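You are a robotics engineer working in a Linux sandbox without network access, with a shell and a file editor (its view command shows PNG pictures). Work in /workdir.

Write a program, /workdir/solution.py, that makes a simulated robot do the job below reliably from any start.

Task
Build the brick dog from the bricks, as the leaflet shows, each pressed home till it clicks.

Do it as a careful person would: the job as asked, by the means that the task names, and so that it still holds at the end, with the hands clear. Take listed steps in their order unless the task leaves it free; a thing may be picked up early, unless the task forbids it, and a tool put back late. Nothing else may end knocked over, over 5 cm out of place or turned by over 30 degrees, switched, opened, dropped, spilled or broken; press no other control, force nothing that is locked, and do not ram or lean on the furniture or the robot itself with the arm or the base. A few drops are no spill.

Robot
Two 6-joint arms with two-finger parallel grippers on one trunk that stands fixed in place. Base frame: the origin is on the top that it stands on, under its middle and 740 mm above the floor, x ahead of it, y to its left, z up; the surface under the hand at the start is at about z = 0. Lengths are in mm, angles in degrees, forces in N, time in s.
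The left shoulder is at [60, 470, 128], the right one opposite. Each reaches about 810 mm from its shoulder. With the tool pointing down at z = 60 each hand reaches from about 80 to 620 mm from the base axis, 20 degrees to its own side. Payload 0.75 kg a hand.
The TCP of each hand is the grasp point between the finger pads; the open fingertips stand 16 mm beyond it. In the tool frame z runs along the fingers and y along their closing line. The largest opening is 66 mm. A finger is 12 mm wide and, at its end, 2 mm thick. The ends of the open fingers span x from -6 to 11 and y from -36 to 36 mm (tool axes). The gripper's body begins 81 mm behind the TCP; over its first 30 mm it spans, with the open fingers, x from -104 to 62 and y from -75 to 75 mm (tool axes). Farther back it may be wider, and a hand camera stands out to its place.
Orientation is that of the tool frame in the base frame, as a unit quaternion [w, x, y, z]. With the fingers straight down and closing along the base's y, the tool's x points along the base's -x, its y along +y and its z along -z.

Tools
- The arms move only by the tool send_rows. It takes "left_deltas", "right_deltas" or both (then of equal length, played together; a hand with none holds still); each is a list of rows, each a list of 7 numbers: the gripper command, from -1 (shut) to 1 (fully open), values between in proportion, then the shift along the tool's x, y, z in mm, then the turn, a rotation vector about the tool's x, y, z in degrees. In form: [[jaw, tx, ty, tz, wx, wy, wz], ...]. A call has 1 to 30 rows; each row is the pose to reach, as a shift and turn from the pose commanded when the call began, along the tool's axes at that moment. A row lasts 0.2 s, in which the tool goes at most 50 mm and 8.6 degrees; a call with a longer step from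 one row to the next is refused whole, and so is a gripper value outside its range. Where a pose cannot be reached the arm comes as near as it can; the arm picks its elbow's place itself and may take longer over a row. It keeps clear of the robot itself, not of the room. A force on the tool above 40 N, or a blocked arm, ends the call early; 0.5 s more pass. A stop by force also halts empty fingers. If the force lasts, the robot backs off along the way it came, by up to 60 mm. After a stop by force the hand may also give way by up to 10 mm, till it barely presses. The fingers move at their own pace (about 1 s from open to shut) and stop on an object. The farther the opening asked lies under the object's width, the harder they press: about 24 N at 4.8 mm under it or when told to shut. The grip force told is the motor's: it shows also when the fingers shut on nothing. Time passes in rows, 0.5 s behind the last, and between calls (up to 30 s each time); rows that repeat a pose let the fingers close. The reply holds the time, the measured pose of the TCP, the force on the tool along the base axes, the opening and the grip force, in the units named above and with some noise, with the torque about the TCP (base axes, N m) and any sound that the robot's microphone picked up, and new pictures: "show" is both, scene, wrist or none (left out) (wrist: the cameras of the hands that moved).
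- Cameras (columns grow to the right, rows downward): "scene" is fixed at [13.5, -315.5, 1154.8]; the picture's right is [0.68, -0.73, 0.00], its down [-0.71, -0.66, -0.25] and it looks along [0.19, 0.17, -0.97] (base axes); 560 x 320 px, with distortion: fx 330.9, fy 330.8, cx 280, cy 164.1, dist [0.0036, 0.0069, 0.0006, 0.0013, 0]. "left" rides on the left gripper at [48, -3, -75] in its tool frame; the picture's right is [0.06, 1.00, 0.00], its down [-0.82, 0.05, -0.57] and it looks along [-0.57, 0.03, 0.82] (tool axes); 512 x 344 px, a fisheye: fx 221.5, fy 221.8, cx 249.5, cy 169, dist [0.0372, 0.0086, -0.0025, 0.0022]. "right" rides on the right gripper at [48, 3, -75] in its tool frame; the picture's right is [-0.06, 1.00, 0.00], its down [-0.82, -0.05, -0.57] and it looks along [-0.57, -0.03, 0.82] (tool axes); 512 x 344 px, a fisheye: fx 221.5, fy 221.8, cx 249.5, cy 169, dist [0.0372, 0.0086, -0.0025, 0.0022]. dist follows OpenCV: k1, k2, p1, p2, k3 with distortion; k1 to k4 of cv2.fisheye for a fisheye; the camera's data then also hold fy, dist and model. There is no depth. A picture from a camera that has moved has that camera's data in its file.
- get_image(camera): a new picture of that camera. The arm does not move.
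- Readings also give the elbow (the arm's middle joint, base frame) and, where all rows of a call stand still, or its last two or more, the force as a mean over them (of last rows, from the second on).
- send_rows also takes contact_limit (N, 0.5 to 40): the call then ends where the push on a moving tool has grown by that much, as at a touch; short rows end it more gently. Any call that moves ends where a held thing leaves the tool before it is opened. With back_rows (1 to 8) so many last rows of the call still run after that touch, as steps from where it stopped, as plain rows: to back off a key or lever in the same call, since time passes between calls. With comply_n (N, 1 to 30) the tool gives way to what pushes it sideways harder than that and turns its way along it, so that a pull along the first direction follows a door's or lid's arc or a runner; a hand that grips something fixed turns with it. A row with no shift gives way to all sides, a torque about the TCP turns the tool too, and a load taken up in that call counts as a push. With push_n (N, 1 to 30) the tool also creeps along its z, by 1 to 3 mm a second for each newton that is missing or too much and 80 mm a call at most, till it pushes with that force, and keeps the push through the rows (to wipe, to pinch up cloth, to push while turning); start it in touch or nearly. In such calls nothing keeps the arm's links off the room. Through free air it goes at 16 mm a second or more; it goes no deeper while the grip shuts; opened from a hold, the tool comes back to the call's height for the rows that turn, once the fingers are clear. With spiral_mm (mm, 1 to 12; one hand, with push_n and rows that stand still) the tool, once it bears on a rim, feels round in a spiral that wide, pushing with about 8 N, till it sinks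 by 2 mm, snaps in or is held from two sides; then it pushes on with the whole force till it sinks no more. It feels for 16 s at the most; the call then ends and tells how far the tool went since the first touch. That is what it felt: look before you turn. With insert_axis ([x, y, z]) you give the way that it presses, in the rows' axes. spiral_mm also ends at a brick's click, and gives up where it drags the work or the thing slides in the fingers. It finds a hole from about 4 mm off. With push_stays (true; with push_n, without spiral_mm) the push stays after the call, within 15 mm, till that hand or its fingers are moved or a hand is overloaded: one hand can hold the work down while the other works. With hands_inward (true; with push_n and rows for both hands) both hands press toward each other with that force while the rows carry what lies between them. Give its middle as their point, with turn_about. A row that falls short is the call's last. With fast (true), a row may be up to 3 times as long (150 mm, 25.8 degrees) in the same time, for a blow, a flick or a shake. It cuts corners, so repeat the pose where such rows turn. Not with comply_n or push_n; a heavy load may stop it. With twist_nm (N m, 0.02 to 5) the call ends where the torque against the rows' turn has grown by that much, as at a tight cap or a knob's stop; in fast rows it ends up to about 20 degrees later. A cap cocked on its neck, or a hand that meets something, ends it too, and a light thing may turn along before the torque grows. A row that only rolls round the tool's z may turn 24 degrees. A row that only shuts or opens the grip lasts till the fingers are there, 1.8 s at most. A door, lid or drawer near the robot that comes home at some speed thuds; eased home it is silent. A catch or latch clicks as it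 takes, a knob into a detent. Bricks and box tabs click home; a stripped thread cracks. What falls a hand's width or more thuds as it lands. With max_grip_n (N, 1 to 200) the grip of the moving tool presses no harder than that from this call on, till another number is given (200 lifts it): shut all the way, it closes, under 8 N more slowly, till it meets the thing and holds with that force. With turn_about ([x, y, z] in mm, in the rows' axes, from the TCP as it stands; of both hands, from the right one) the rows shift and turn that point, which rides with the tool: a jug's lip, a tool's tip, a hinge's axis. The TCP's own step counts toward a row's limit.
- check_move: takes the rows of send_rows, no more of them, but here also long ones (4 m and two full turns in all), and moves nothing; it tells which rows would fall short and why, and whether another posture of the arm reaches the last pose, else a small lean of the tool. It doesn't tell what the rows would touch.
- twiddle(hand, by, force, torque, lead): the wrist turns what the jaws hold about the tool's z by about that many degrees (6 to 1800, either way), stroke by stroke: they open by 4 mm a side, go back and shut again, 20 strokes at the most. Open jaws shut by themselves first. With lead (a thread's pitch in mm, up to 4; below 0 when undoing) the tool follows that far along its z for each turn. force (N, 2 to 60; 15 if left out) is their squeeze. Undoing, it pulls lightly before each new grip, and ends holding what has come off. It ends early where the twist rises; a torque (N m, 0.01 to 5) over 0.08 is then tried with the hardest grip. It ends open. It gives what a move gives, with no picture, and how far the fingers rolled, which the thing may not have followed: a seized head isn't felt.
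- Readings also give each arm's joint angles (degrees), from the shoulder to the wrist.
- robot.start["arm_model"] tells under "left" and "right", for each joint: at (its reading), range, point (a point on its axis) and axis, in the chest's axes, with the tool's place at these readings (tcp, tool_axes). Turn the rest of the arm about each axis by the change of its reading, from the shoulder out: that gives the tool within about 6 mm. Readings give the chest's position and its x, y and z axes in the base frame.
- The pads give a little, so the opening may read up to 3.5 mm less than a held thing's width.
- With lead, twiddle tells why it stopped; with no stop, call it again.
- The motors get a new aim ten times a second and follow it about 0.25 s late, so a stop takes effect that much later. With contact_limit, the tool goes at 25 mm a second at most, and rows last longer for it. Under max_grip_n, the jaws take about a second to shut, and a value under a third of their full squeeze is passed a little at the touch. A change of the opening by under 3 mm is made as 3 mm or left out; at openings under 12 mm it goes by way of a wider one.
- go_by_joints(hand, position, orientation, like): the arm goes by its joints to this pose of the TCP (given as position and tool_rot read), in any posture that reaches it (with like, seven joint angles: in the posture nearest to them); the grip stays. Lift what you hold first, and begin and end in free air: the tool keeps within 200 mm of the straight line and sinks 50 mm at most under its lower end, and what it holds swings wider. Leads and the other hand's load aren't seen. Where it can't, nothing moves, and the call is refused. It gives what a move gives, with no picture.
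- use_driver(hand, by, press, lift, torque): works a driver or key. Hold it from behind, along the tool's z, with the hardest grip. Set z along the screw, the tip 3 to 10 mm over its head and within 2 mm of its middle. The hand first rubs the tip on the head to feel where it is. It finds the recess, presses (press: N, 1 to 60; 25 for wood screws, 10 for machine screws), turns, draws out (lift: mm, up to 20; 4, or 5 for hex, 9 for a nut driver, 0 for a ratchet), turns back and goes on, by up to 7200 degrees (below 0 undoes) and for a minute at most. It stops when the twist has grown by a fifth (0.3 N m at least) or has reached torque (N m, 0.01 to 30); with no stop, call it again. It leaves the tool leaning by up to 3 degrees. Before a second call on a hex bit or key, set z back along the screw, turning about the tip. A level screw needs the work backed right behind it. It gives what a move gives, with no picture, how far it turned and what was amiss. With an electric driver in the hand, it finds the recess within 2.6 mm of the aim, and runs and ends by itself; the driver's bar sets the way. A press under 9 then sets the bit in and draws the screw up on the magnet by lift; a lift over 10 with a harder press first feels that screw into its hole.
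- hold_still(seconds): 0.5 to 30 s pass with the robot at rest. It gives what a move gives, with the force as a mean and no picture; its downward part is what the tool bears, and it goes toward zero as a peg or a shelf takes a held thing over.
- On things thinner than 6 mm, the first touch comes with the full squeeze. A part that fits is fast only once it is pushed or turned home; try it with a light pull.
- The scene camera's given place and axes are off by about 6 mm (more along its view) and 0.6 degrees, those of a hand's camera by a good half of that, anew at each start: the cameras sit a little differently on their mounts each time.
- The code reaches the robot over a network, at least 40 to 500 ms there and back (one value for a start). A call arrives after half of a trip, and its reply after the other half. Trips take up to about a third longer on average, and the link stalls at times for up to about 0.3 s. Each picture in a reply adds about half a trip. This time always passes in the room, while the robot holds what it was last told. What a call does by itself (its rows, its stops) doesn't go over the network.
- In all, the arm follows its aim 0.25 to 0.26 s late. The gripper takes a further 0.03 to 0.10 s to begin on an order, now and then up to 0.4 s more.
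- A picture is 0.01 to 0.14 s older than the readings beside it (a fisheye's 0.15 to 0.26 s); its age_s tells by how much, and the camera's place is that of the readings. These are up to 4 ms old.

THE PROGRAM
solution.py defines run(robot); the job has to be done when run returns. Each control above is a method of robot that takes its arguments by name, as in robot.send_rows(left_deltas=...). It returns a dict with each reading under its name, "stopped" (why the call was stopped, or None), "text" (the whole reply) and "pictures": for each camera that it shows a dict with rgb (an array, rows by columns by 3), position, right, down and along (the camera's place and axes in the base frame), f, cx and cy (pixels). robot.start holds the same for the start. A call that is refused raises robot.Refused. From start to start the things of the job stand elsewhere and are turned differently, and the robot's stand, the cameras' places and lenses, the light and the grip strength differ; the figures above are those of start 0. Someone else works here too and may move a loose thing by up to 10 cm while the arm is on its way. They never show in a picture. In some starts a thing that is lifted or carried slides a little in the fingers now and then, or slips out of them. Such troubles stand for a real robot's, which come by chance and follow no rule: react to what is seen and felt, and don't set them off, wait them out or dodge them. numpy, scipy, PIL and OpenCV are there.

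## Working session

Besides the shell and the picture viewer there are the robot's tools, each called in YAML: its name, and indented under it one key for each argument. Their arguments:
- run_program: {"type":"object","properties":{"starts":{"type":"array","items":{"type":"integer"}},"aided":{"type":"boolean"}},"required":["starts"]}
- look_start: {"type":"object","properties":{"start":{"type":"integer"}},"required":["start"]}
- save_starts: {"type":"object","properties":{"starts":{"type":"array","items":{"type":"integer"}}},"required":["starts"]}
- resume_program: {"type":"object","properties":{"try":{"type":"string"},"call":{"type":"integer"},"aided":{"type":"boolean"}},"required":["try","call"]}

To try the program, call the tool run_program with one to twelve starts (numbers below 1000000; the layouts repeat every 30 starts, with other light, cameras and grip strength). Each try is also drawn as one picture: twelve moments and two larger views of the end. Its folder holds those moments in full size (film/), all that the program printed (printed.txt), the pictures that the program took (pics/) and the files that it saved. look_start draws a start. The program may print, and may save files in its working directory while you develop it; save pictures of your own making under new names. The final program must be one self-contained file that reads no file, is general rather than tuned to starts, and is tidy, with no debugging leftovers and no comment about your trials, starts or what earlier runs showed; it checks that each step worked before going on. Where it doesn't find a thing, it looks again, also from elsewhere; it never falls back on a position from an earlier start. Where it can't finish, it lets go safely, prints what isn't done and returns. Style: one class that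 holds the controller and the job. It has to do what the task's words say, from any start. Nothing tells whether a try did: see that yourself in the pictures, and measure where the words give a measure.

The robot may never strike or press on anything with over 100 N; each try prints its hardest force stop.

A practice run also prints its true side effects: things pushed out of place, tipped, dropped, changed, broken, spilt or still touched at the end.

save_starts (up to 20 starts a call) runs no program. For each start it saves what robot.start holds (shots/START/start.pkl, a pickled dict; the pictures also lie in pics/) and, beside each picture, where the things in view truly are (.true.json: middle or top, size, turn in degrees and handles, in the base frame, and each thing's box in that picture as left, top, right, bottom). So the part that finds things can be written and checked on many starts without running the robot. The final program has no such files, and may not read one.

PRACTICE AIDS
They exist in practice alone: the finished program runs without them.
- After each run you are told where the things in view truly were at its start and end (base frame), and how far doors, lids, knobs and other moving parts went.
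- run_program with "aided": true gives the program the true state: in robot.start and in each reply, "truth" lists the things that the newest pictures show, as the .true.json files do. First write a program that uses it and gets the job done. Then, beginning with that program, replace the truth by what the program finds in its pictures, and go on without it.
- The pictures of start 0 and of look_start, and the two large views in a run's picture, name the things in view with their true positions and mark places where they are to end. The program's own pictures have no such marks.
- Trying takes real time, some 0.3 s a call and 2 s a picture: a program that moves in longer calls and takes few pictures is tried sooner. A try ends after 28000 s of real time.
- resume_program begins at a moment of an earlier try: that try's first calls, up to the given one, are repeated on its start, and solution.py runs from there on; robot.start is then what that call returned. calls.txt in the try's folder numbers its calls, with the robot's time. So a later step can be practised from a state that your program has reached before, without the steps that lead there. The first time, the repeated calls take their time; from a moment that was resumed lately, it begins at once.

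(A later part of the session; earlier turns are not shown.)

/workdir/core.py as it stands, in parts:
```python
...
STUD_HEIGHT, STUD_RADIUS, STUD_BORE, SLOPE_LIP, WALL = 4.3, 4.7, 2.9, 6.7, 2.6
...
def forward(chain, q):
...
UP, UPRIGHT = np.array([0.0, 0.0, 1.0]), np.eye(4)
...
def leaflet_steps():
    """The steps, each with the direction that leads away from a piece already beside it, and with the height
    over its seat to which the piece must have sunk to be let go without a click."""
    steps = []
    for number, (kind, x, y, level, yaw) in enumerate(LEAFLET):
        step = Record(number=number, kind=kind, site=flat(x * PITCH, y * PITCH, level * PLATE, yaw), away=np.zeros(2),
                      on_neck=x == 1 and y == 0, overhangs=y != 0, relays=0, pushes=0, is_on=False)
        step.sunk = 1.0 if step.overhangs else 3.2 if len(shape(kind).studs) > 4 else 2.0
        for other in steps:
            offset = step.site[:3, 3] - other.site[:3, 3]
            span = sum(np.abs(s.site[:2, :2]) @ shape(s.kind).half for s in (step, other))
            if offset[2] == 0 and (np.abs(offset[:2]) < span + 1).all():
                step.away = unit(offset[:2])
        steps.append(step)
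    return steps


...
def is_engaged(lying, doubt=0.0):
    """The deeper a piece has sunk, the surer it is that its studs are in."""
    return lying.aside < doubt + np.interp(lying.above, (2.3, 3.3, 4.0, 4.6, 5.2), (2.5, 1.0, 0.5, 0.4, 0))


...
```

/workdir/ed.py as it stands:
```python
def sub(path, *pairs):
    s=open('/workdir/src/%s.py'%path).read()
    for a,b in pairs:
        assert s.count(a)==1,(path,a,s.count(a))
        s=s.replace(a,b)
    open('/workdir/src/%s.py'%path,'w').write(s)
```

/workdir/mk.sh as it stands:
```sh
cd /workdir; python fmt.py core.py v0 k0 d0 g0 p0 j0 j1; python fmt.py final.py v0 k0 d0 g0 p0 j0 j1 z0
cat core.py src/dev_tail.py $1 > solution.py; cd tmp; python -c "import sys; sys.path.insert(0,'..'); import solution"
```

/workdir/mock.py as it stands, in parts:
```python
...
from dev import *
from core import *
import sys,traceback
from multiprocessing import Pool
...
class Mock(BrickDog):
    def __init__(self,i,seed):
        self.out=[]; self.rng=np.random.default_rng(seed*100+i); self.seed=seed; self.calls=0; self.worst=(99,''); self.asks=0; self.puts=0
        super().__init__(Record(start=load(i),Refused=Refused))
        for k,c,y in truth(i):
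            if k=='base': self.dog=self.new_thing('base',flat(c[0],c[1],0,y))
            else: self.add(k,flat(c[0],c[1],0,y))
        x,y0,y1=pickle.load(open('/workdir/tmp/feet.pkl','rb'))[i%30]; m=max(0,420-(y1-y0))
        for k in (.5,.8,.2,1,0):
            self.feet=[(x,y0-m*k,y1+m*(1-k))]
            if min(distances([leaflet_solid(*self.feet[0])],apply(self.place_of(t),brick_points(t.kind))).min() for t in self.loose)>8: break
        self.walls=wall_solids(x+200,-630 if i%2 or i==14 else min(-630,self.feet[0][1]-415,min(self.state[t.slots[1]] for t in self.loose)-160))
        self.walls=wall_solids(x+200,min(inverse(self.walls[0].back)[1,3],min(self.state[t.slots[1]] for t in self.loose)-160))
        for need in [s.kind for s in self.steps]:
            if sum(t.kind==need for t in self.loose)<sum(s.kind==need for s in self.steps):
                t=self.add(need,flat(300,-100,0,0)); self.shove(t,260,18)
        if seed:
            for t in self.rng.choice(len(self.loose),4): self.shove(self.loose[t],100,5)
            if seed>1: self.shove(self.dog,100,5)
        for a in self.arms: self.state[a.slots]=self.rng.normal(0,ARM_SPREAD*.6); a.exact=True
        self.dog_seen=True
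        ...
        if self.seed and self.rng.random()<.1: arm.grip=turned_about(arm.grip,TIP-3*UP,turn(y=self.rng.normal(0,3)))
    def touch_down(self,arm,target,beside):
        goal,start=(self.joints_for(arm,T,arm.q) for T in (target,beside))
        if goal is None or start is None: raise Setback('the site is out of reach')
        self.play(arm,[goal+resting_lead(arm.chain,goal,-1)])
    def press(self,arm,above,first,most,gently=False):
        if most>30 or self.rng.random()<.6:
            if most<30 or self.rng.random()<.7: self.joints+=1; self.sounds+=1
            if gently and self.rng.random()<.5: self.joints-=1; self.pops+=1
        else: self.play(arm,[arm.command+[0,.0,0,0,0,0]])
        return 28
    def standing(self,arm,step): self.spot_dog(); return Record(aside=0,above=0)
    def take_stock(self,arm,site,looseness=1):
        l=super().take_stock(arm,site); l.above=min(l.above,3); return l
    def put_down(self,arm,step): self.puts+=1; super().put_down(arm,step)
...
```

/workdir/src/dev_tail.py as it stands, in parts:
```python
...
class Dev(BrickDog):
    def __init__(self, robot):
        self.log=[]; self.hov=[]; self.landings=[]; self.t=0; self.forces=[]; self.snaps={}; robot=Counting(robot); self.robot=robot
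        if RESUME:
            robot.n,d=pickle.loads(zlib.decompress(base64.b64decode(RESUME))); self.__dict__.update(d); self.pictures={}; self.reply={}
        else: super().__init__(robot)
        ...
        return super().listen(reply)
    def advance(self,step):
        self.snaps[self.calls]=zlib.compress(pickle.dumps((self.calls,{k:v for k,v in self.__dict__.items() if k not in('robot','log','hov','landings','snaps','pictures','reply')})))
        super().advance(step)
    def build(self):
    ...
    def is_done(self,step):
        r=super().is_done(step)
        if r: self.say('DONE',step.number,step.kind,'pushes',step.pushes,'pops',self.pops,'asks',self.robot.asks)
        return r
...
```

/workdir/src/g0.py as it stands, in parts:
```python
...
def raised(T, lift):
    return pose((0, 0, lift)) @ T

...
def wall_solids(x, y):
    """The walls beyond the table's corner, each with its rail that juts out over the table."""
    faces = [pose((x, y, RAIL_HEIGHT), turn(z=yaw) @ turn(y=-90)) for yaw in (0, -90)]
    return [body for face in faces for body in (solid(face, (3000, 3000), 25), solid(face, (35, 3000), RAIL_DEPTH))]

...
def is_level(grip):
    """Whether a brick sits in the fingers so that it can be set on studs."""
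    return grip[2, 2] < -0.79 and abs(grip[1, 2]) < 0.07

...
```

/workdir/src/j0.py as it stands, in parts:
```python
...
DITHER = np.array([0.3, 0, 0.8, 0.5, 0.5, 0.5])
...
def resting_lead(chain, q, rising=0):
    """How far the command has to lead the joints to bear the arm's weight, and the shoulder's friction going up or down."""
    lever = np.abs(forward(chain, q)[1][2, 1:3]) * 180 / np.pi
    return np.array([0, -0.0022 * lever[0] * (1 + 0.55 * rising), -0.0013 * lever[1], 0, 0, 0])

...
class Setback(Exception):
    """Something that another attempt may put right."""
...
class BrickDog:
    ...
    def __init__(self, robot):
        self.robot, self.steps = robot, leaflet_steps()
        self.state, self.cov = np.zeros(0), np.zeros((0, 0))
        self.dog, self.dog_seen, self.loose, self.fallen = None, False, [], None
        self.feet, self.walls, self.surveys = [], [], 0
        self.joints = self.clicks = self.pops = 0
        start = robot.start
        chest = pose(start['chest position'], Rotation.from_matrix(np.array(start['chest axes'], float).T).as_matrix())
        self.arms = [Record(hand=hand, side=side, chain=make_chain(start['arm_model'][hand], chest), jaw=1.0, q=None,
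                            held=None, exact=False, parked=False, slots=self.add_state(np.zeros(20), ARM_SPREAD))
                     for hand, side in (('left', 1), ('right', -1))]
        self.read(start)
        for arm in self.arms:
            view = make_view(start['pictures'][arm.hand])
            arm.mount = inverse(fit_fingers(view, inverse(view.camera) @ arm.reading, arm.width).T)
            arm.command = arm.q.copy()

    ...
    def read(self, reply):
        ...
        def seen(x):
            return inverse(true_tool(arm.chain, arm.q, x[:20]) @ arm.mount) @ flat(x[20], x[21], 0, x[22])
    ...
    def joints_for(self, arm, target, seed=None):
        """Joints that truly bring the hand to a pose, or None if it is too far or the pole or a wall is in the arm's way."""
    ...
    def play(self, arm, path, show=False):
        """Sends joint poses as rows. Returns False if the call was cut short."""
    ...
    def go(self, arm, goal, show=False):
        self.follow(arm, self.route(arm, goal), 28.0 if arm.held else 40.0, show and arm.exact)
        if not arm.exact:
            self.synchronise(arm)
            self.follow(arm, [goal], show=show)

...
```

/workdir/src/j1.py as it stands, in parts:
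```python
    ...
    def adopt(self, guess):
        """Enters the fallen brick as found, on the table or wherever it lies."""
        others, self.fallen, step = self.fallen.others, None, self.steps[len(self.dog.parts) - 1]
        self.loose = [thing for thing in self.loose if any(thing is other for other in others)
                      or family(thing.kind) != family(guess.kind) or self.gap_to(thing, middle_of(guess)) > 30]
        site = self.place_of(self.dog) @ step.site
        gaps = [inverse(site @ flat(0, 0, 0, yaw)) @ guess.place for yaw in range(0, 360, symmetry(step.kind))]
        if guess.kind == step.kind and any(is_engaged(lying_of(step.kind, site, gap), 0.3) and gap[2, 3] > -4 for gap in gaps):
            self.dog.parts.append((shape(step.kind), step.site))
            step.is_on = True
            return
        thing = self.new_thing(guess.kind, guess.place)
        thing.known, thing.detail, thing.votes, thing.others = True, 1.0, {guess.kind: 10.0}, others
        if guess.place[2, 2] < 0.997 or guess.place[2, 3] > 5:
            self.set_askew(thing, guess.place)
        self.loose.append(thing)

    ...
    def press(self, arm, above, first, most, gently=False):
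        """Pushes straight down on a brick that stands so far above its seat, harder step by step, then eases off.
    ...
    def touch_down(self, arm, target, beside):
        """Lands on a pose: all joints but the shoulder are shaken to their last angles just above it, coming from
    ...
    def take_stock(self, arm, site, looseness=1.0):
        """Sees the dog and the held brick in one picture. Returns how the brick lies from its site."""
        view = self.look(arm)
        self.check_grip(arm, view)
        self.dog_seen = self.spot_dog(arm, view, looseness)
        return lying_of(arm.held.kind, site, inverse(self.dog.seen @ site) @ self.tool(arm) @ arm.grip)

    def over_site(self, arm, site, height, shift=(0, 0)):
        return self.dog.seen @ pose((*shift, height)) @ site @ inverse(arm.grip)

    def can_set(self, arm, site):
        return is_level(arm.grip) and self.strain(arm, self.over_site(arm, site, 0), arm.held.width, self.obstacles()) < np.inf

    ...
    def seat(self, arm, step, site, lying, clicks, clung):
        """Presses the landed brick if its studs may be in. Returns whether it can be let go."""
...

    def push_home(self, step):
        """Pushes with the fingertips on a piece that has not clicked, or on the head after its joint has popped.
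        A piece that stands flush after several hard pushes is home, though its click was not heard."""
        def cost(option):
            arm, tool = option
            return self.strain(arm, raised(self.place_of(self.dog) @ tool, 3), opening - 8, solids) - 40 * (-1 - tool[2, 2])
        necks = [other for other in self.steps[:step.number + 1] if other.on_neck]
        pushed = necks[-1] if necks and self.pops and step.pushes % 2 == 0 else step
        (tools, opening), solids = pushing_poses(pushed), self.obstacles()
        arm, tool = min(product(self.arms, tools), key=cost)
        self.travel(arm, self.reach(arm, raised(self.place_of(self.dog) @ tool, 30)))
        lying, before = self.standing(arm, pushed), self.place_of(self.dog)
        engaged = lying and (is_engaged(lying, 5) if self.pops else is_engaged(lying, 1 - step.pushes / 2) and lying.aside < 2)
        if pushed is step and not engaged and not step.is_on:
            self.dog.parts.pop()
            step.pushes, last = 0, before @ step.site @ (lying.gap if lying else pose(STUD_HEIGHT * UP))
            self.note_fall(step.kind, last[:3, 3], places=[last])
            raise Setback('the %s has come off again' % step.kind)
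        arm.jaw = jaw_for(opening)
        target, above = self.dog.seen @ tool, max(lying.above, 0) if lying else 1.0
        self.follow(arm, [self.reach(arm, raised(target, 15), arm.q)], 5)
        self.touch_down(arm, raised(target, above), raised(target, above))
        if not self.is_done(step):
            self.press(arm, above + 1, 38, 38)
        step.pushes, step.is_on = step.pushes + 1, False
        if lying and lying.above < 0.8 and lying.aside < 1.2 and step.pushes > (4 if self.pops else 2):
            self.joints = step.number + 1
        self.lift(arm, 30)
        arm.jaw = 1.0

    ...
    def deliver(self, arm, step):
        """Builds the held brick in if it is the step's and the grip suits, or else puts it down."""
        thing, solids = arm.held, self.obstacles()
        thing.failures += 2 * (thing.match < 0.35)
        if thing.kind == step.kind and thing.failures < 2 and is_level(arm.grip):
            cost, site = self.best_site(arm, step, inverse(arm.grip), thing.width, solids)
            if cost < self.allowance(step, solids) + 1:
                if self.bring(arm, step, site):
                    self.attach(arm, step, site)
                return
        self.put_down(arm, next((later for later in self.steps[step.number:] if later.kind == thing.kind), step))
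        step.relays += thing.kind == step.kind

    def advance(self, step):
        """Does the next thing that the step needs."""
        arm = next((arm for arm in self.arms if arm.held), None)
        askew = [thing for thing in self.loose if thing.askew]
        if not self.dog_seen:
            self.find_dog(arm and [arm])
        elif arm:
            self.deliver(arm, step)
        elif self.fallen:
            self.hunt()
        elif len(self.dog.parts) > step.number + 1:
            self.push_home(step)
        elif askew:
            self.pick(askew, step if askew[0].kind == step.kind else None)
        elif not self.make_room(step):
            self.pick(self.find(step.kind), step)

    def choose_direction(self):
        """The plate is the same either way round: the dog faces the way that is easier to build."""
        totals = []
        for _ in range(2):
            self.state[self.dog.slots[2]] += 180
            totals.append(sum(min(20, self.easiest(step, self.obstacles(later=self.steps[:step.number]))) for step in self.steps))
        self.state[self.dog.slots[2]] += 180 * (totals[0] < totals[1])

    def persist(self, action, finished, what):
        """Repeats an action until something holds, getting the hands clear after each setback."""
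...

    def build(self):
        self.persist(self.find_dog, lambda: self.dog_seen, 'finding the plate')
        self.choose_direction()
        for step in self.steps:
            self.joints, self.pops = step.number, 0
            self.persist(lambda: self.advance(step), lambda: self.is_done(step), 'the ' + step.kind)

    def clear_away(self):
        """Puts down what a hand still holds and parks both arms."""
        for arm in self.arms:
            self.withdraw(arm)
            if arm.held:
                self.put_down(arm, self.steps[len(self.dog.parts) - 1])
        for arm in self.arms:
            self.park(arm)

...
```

```bash
cd /workdir && export OMP_NUM_THREADS=1 OPENBLAS_NUM_THREADS=1 && python - <<'E'
from ed import sub
sub('j0',("DETOUR = 4.0","HOVER = 5.5  # how high over its landing place the hand is shaken, so that it doesn't rub on the studs\nDETOUR = 4.0"))
sub('j1',('''    def touch_down(self, arm, target, beside):
        """Lands on a pose: all joints but the shoulder are shaken to their last angles just above it, coming from
        beside it, until they are right; then the shoulder alone lowers the hand."""
        goal, start = (self.joints_for(arm, T, arm.q) for T in (target, beside))
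        if goal is None or start is None:
            raise Setback('the site is out of reach')
        J = forward(arm.chain, goal)[1]
        rise = np.eye(6)[1] / J[2, 1]
        lead = resting_lead(arm.chain, goal, -1)
        for count in range(8):
            path = [goal + 4 * rise + lead + (1 - k / 10) * ((-1) ** k * DITHER + start - goal) for k in range(11)]
''','''    def touch_down(self, arm, target, beside=(0, 0)):
        """Lands on a pose: all joints but the shoulder are shaken to their last angles just above it, coming from
        so far beside it, until they are right; then the shoulder alone lowers the hand."""
        goal = self.joints_for(arm, target, arm.q)
        if goal is None:
            raise Setback('the site is out of reach')
        J = forward(arm.chain, goal)[1]
        rise, swing = np.eye(6)[1] / J[2, 1], np.linalg.pinv(J[:2] * [1, 0, 0, 0, 1, 0], 0.1) @ beside
        lead = resting_lead(arm.chain, goal, -1)
        for count in range(8):
            path = [goal + HOVER * rise + lead + (1 - k / 10) * ((-1) ** k * DITHER + swing) for k in range(11)]
'''),
('''        self.play(arm, list(np.linspace(arm.command, arm.command - height * rise + [0, 0.35, 0, 0, 0, 0], 6)[1:]), show=True)
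''','''        landed = arm.command - (height + HOVER) / 2 * rise + [0, 0.25, 0, 0, 0, 0]
        self.play(arm, list(np.linspace(arm.command, landed, 7)[1:]), show=True)
'''),
('''                self.touch_down(arm, *(self.over_site(arm, site, STUD_HEIGHT, aim + k * step.away) for k in (0, 3)))
''','''                self.touch_down(arm, self.over_site(arm, site, STUD_HEIGHT, aim), self.dog.seen[:2, :2] @ step.away * 3)
'''),
("self.touch_down(arm, raised(target, above), raised(target, above))","self.touch_down(arm, raised(target, above))"),
('''        Ends at a sound, where something gives way, or at a force: the first until the studs are in, then the most."""''',
 '''        Ends at a sound, where something gives way, or at a force: the first until the studs are in, then the most.
        Gently, the steps are smaller and the studs must be well in."""'''),
("limit = most if above - depth < 3.4 else first","limit = most if above - depth < (1.5 if gently else 3.4) else first"),
('''    def seat(self, arm, step, site, lying, clicks, clung):
        """Presses the landed brick if its studs may be in. Returns whether it can be let go."""
        for doubt in (0.8, 0):
            if self.clicks > clicks or not is_engaged(lying, doubt + clung):
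                break
            force = self.press(arm, lying.above + clung, 29 if is_engaged(lying, clung) else 16, 29, step.overhangs)
            lying = lying if self.clicks > clicks else self.take_stock(arm, site)
            if force > 26 or lying.above < 1:
                break
''','''    def seat(self, arm, step, site, lying, clicks, clung):
        """Presses the landed brick if its studs may be in. Returns whether it can be let go.
        An ear that sits on the studs' tops would lever the head off under a hard push."""
        for doubt in (0.8, 0):
            if self.clicks > clicks or not self.is_firm() or not is_engaged(lying, doubt + clung):
                break
            first = 14 if step.overhangs else 29 if is_engaged(lying, clung) else 16
            force = self.press(arm, lying.above + clung, first, 29, step.overhangs)
            lying = lying if self.clicks > clicks else self.take_stock(arm, site)
            if force > (14 if step.overhangs else 26) or lying.above < 1:
                break
'''),
("                if attempt > 7 or (attempt and not self.can_set(arm, site)):","                if attempt > 7 or not self.is_firm() or (attempt and not self.can_set(arm, site)):"),
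("pushed = necks[-1] if necks and self.pops and step.pushes % 2 == 0 else step",
 "pushed = necks[-1] if necks and self.pops and step.pushes % 2 == 0 else step"),
('''        if not self.is_done(step):
            self.press(arm, above + 1, 38, 38)''','''        if not self.is_firm():
            self.press(arm, above + 1, 38, 38)'''),
("            self.joints = step.number + 1\n","            self.joints = len(self.dog.parts) - 1\n"),
('''        elif len(self.dog.parts) > step.number + 1:
            self.push_home(step)''','''        elif not self.is_firm():
            self.push_home(self.steps[len(self.dog.parts) - 2])'''),
('''    def is_done(self, step):
        return len(self.dog.parts) > step.number + 1 and self.joints > step.number
''','''    def is_firm(self):
        return self.joints >= len(self.dog.parts) - 1

    def is_done(self, step):
        return len(self.dog.parts) > step.number + 1 and self.is_firm()
'''))
E
grep -n "step.pushes\|is_on\|self.pops" src/j1.py | cut -c1-170
```

```text
148:            step.is_on = True
300:        start, sounds, force = self.tool(arm), self.clicks + self.pops, 0
306:            if self.clicks + self.pops > sounds or goal is None or depth > above + (0.6 if gently else 2) or arm.push > limit:
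522:        pushed = necks[-1] if necks and self.pops and step.pushes % 2 == 0 else step
527:        engaged = lying and (is_engaged(lying, 5) if self.pops else is_engaged(lying, 1 - step.pushes / 2) and lying.aside < 2)
528:        if pushed is step and not engaged and not step.is_on:
530:            step.pushes, last = 0, before @ step.site @ (lying.gap if lying else pose(STUD_HEIGHT * UP))
539:        step.pushes, step.is_on = step.pushes + 1, False
540:        if lying and lying.above < 0.8 and lying.aside < 1.2 and step.pushes > (4 if self.pops else 2):
630:            self.joints, self.pops = step.number, 0
```

```bash
cd /workdir && export OMP_NUM_THREADS=1 OPENBLAS_NUM_THREADS=1 && python - <<'E'
from ed import sub
sub('j0',("self.joints = self.clicks = self.pops = 0","self.joints = self.clicks = self.pops = self.pushes = 0"))
sub('p0',("relays=0, pushes=0, is_on=False","relays=0, is_on=False"))
sub('j1',('''    def push_home(self, step):
        """Pushes with the fingertips on a piece that has not clicked, or on the head after its joint has popped.''',
'''    def push_home(self):
        """Pushes with the fingertips on the last piece, which has not clicked, or on the head after its joint has popped.'''),
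('''        necks = [other for other in self.steps[:step.number + 1] if other.on_neck]
        pushed = necks[-1] if necks and self.pops and step.pushes % 2 == 0 else step
''','''        step = self.steps[len(self.dog.parts) - 2]
        necks = [other for other in self.steps[:step.number + 1] if other.on_neck]
        pushed = necks[-1] if necks and self.pops and self.pushes % 2 == 0 else step
'''),
("is_engaged(lying, 1 - step.pushes / 2)","is_engaged(lying, 1 - self.pushes / 2)"),
("            step.pushes, last = 0, before @","            last = before @"),
("step.pushes, step.is_on = step.pushes + 1, False","self.pushes, step.is_on = self.pushes + 1, False"),
("and step.pushes > (4 if","and self.pushes > (4 if"),
("            self.joints = len(self.dog.parts) - 1\n","            self.joints = step.number + 1\n"),
('''    def advance(self, step):
        """Does the next thing that the step needs."""
        arm = next((arm for arm in self.arms if arm.held), None)
''','''    def next_step(self):
        return self.steps[min(len(self.dog.parts), len(self.steps)) - 1]

    def advance(self):
        """Does the next thing that the job needs."""
        if self.is_firm():
            self.joints, self.pops, self.pushes = len(self.dog.parts) - 1, 0, 0
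        step, arm = self.next_step(), next((arm for arm in self.arms if arm.held), None)
'''),
("self.push_home(self.steps[len(self.dog.parts) - 2])","self.push_home()"),
('''            self.joints, self.pops = step.number, 0
            self.persist(lambda: self.advance(step), lambda''','''            self.persist(self.advance, lambda'''),
("self.put_down(arm, self.steps[len(self.dog.parts) - 1])","self.put_down(arm, self.next_step())"),
("self.fallen.others, None, self.steps[len(self.dog.parts) - 1]","self.fallen.others, None, self.next_step()"),
("        if thing.kind == step.kind and thing.failures < 2 and is_level(arm.grip):","        if thing.kind == step.kind and thing.failures < 2 and is_level(arm.grip) and self.is_firm():"),
)
sub('dev_tail',("def advance(self,step):","def advance(self):"),("super().advance(step)","super().advance()"),
('''    def build(self):
        if not RESUME: return super().build()
        first=min(self.joints,len(self.dog.parts)-1)
        for step in self.steps[first:]:
            if step.number>first: self.joints,self.pops=step.number,0
            self.persist(lambda: self.advance(step), lambda: self.is_done(step), 'the ' + step.kind)
''','''    def choose_direction(self):
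        if not RESUME: super().choose_direction()
'''),("'pushes',step.pushes","'pushes',self.pushes"),
("def touch_down(self,arm,target,beside):","def touch_down(self,arm,target,beside=(0,0)):"),
("self.pictures={}; self.reply={}","self.pictures={}; self.reply={}; self.pushes=d.get('pushes',0)"))
s=open('mock.py').read()
s=s.replace('''    def touch_down(self,arm,target,beside):
        goal,start=(self.joints_for(arm,T,arm.q) for T in (target,beside))
        if goal is None or start is None:''','''    def touch_down(self,arm,target,beside=None):
        goal=self.joints_for(arm,target,arm.q)
        if goal is None:''').replace('self.sounds+=1','self.clicks+=1').replace("return Record(aside=0,above=0)","return Record(aside=0,above=0,gap=UPRIGHT)").replace("l.above=min(l.above,3)","l.above=min(l.above,.5); l.aside=0")
a=s.index("        x,y0,y1=pickle"); b=s.index("        for need in")
s=s[:a]+"        x,y=FEET[i%30]; self.feet=[(x,y-213,y+213)]; self.walls=wall_solids(*WALLS[i%30])\n"+s[b:]
s=s.replace("from core import *","from core import *\nfrom rooms import *")
open('mock.py','w').write(s)
E
cat src/x_top.py src/x_ears.py; sh mk.sh; python mock.py "[10,11,0,17]" "[0]" | head
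```

```text
_attach,_seat=Dev.attach,Dev.seat
def attach(self,arm,step,site):
    if (step.number+int(self.robot.start['left_position'][0]*10))%3==0 and not getattr(step,'spoilt',0):
        step.spoilt=1; rng=np.random.default_rng(int(self.t*10)); aim=2.5*COMPASS[rng.integers(24)]+2.5*step.away
        self.touch_down(arm,*(self.over_site(arm,site,STUD_HEIGHT,aim+k*step.away) for k in (0,3)))
        self.take_stock(arm,site); self.say('SPOIL',step.number,step.kind,aim)
        solids=self.obstacles(); self.dog.parts.append((shape(step.kind),step.site)); return self.release(arm,solids)
    _attach(self,arm,step,site)
def seat(self,arm,step,site,lying,clicks,clung):
    if clung: self.say('CLUNG',clung)
    if (step.number+int(self.robot.start['left_position'][0]*10))%3==1 and not getattr(step,'spoilt',0) and is_engaged(lying,.3) and self.clicks==clicks:
        step.spoilt=1; self.press(arm,lying.above,5,5,True); self.say('SPOIL lift',step.number,step.kind)
        return self.clicks>clicks
    return _seat(self,arm,step,site,lying,clicks,clung)
Dev.attach,Dev.seat=attach,seat

LEAFLET=(('white 2x4',2,0,1,0),('orange 2x4',1,0,4,90),('orange 2x2',1,0,7,0),('black slope',1,-2,7,-90),('black slope',1,2,7,90))
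_press=Dev.press
def press(self,arm,above,first,most,gently=False):
    if gently and len(self.dog.parts)==5: self.say('seat only'); _press(self,arm,above,4,4,gently); return 27
    return _press(self,arm,above,first,most,gently)
Dev.press=press
(10, 0) puts 5 asks 5 worst (6.7, 17) cpu 34 
(11, 0) puts 3 asks 0 worst (7.1, 8) cpu 30 
(0, 0) puts 2 asks 38 worst (7.2, 16) cpu 22 
(17, 0) puts 5 asks 213 worst (7.3, 17) cpu 28 
```

```bash
cd /workdir; ls; wc -l src/*.py final.py solution.py; ls runs 2>/dev/null | tail -5
```

```text
area.py
bench.py
core.py
cr2.py
crops.py
dbg.py
dd.py
dev.py
dv.py
e.py
e1.py
e2.py
ed.py
edge.py
explib.py
final.py
fmt.py
fr.py
hb.py
hm.py
hv.py
lv.py
mc.py
mk.sh
mock.py
pf.py
pics
plot.py
prof.py
rect.py
rooms.py
runs
shots
snap.py
solution.py
src
src_ok029
src_ok039
src_old4
src_old5
src_old6
src_old7
start0
t.py
t1.py
t10.py
t11.py
t12.py
t13.py
t14.py
t15.py
t16.py
t17.py
t18.py
t19.py
t2.py
t20.py
t21.py
t22.py
t23.py
t24.py
t25.py
t26.py
t27.py
t28.py
t29.py
t3.py
t30.py
t31.py
t32.py
t33.py
t34.py
t35.py
t36.py
t37.py
t38.py
t39.py
t4.py
t40.py
t41.py
t42.py
t43.py
t44.py
t45.py
t46.py
t47.py
t5.py
t6.py
t7.py
t8.py
t9.py
tmp
tools.py
tr.py
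wall.py
z1.py
z2.py
z3.py
z4.py
z5.py
   165 src/c0.py
   254 src/d0.py
   118 src/dev_tail.py
    27 src/e0.py
    29 src/e1.py
   162 src/g0.py
   482 src/j0.py
   660 src/j1.py
    57 src/k0.py
    49 src/p0.py
    26 src/probe_tail.py
    23 src/r1.py
    11 src/r2.py
    38 src/r3.py
    20 src/r4.py
     8 src/r5.py
    38 src/r6.py
   383 src/v0.py
    33 src/x_drop.py
     7 src/x_ears.py
    20 src/x_probe.py
    16 src/x_top.py
     3 src/z0.py
  2158 final.py
  2272 solution.py
  7059 total
041_start71
041_start77
041_start79
041_start83
041_start88
```

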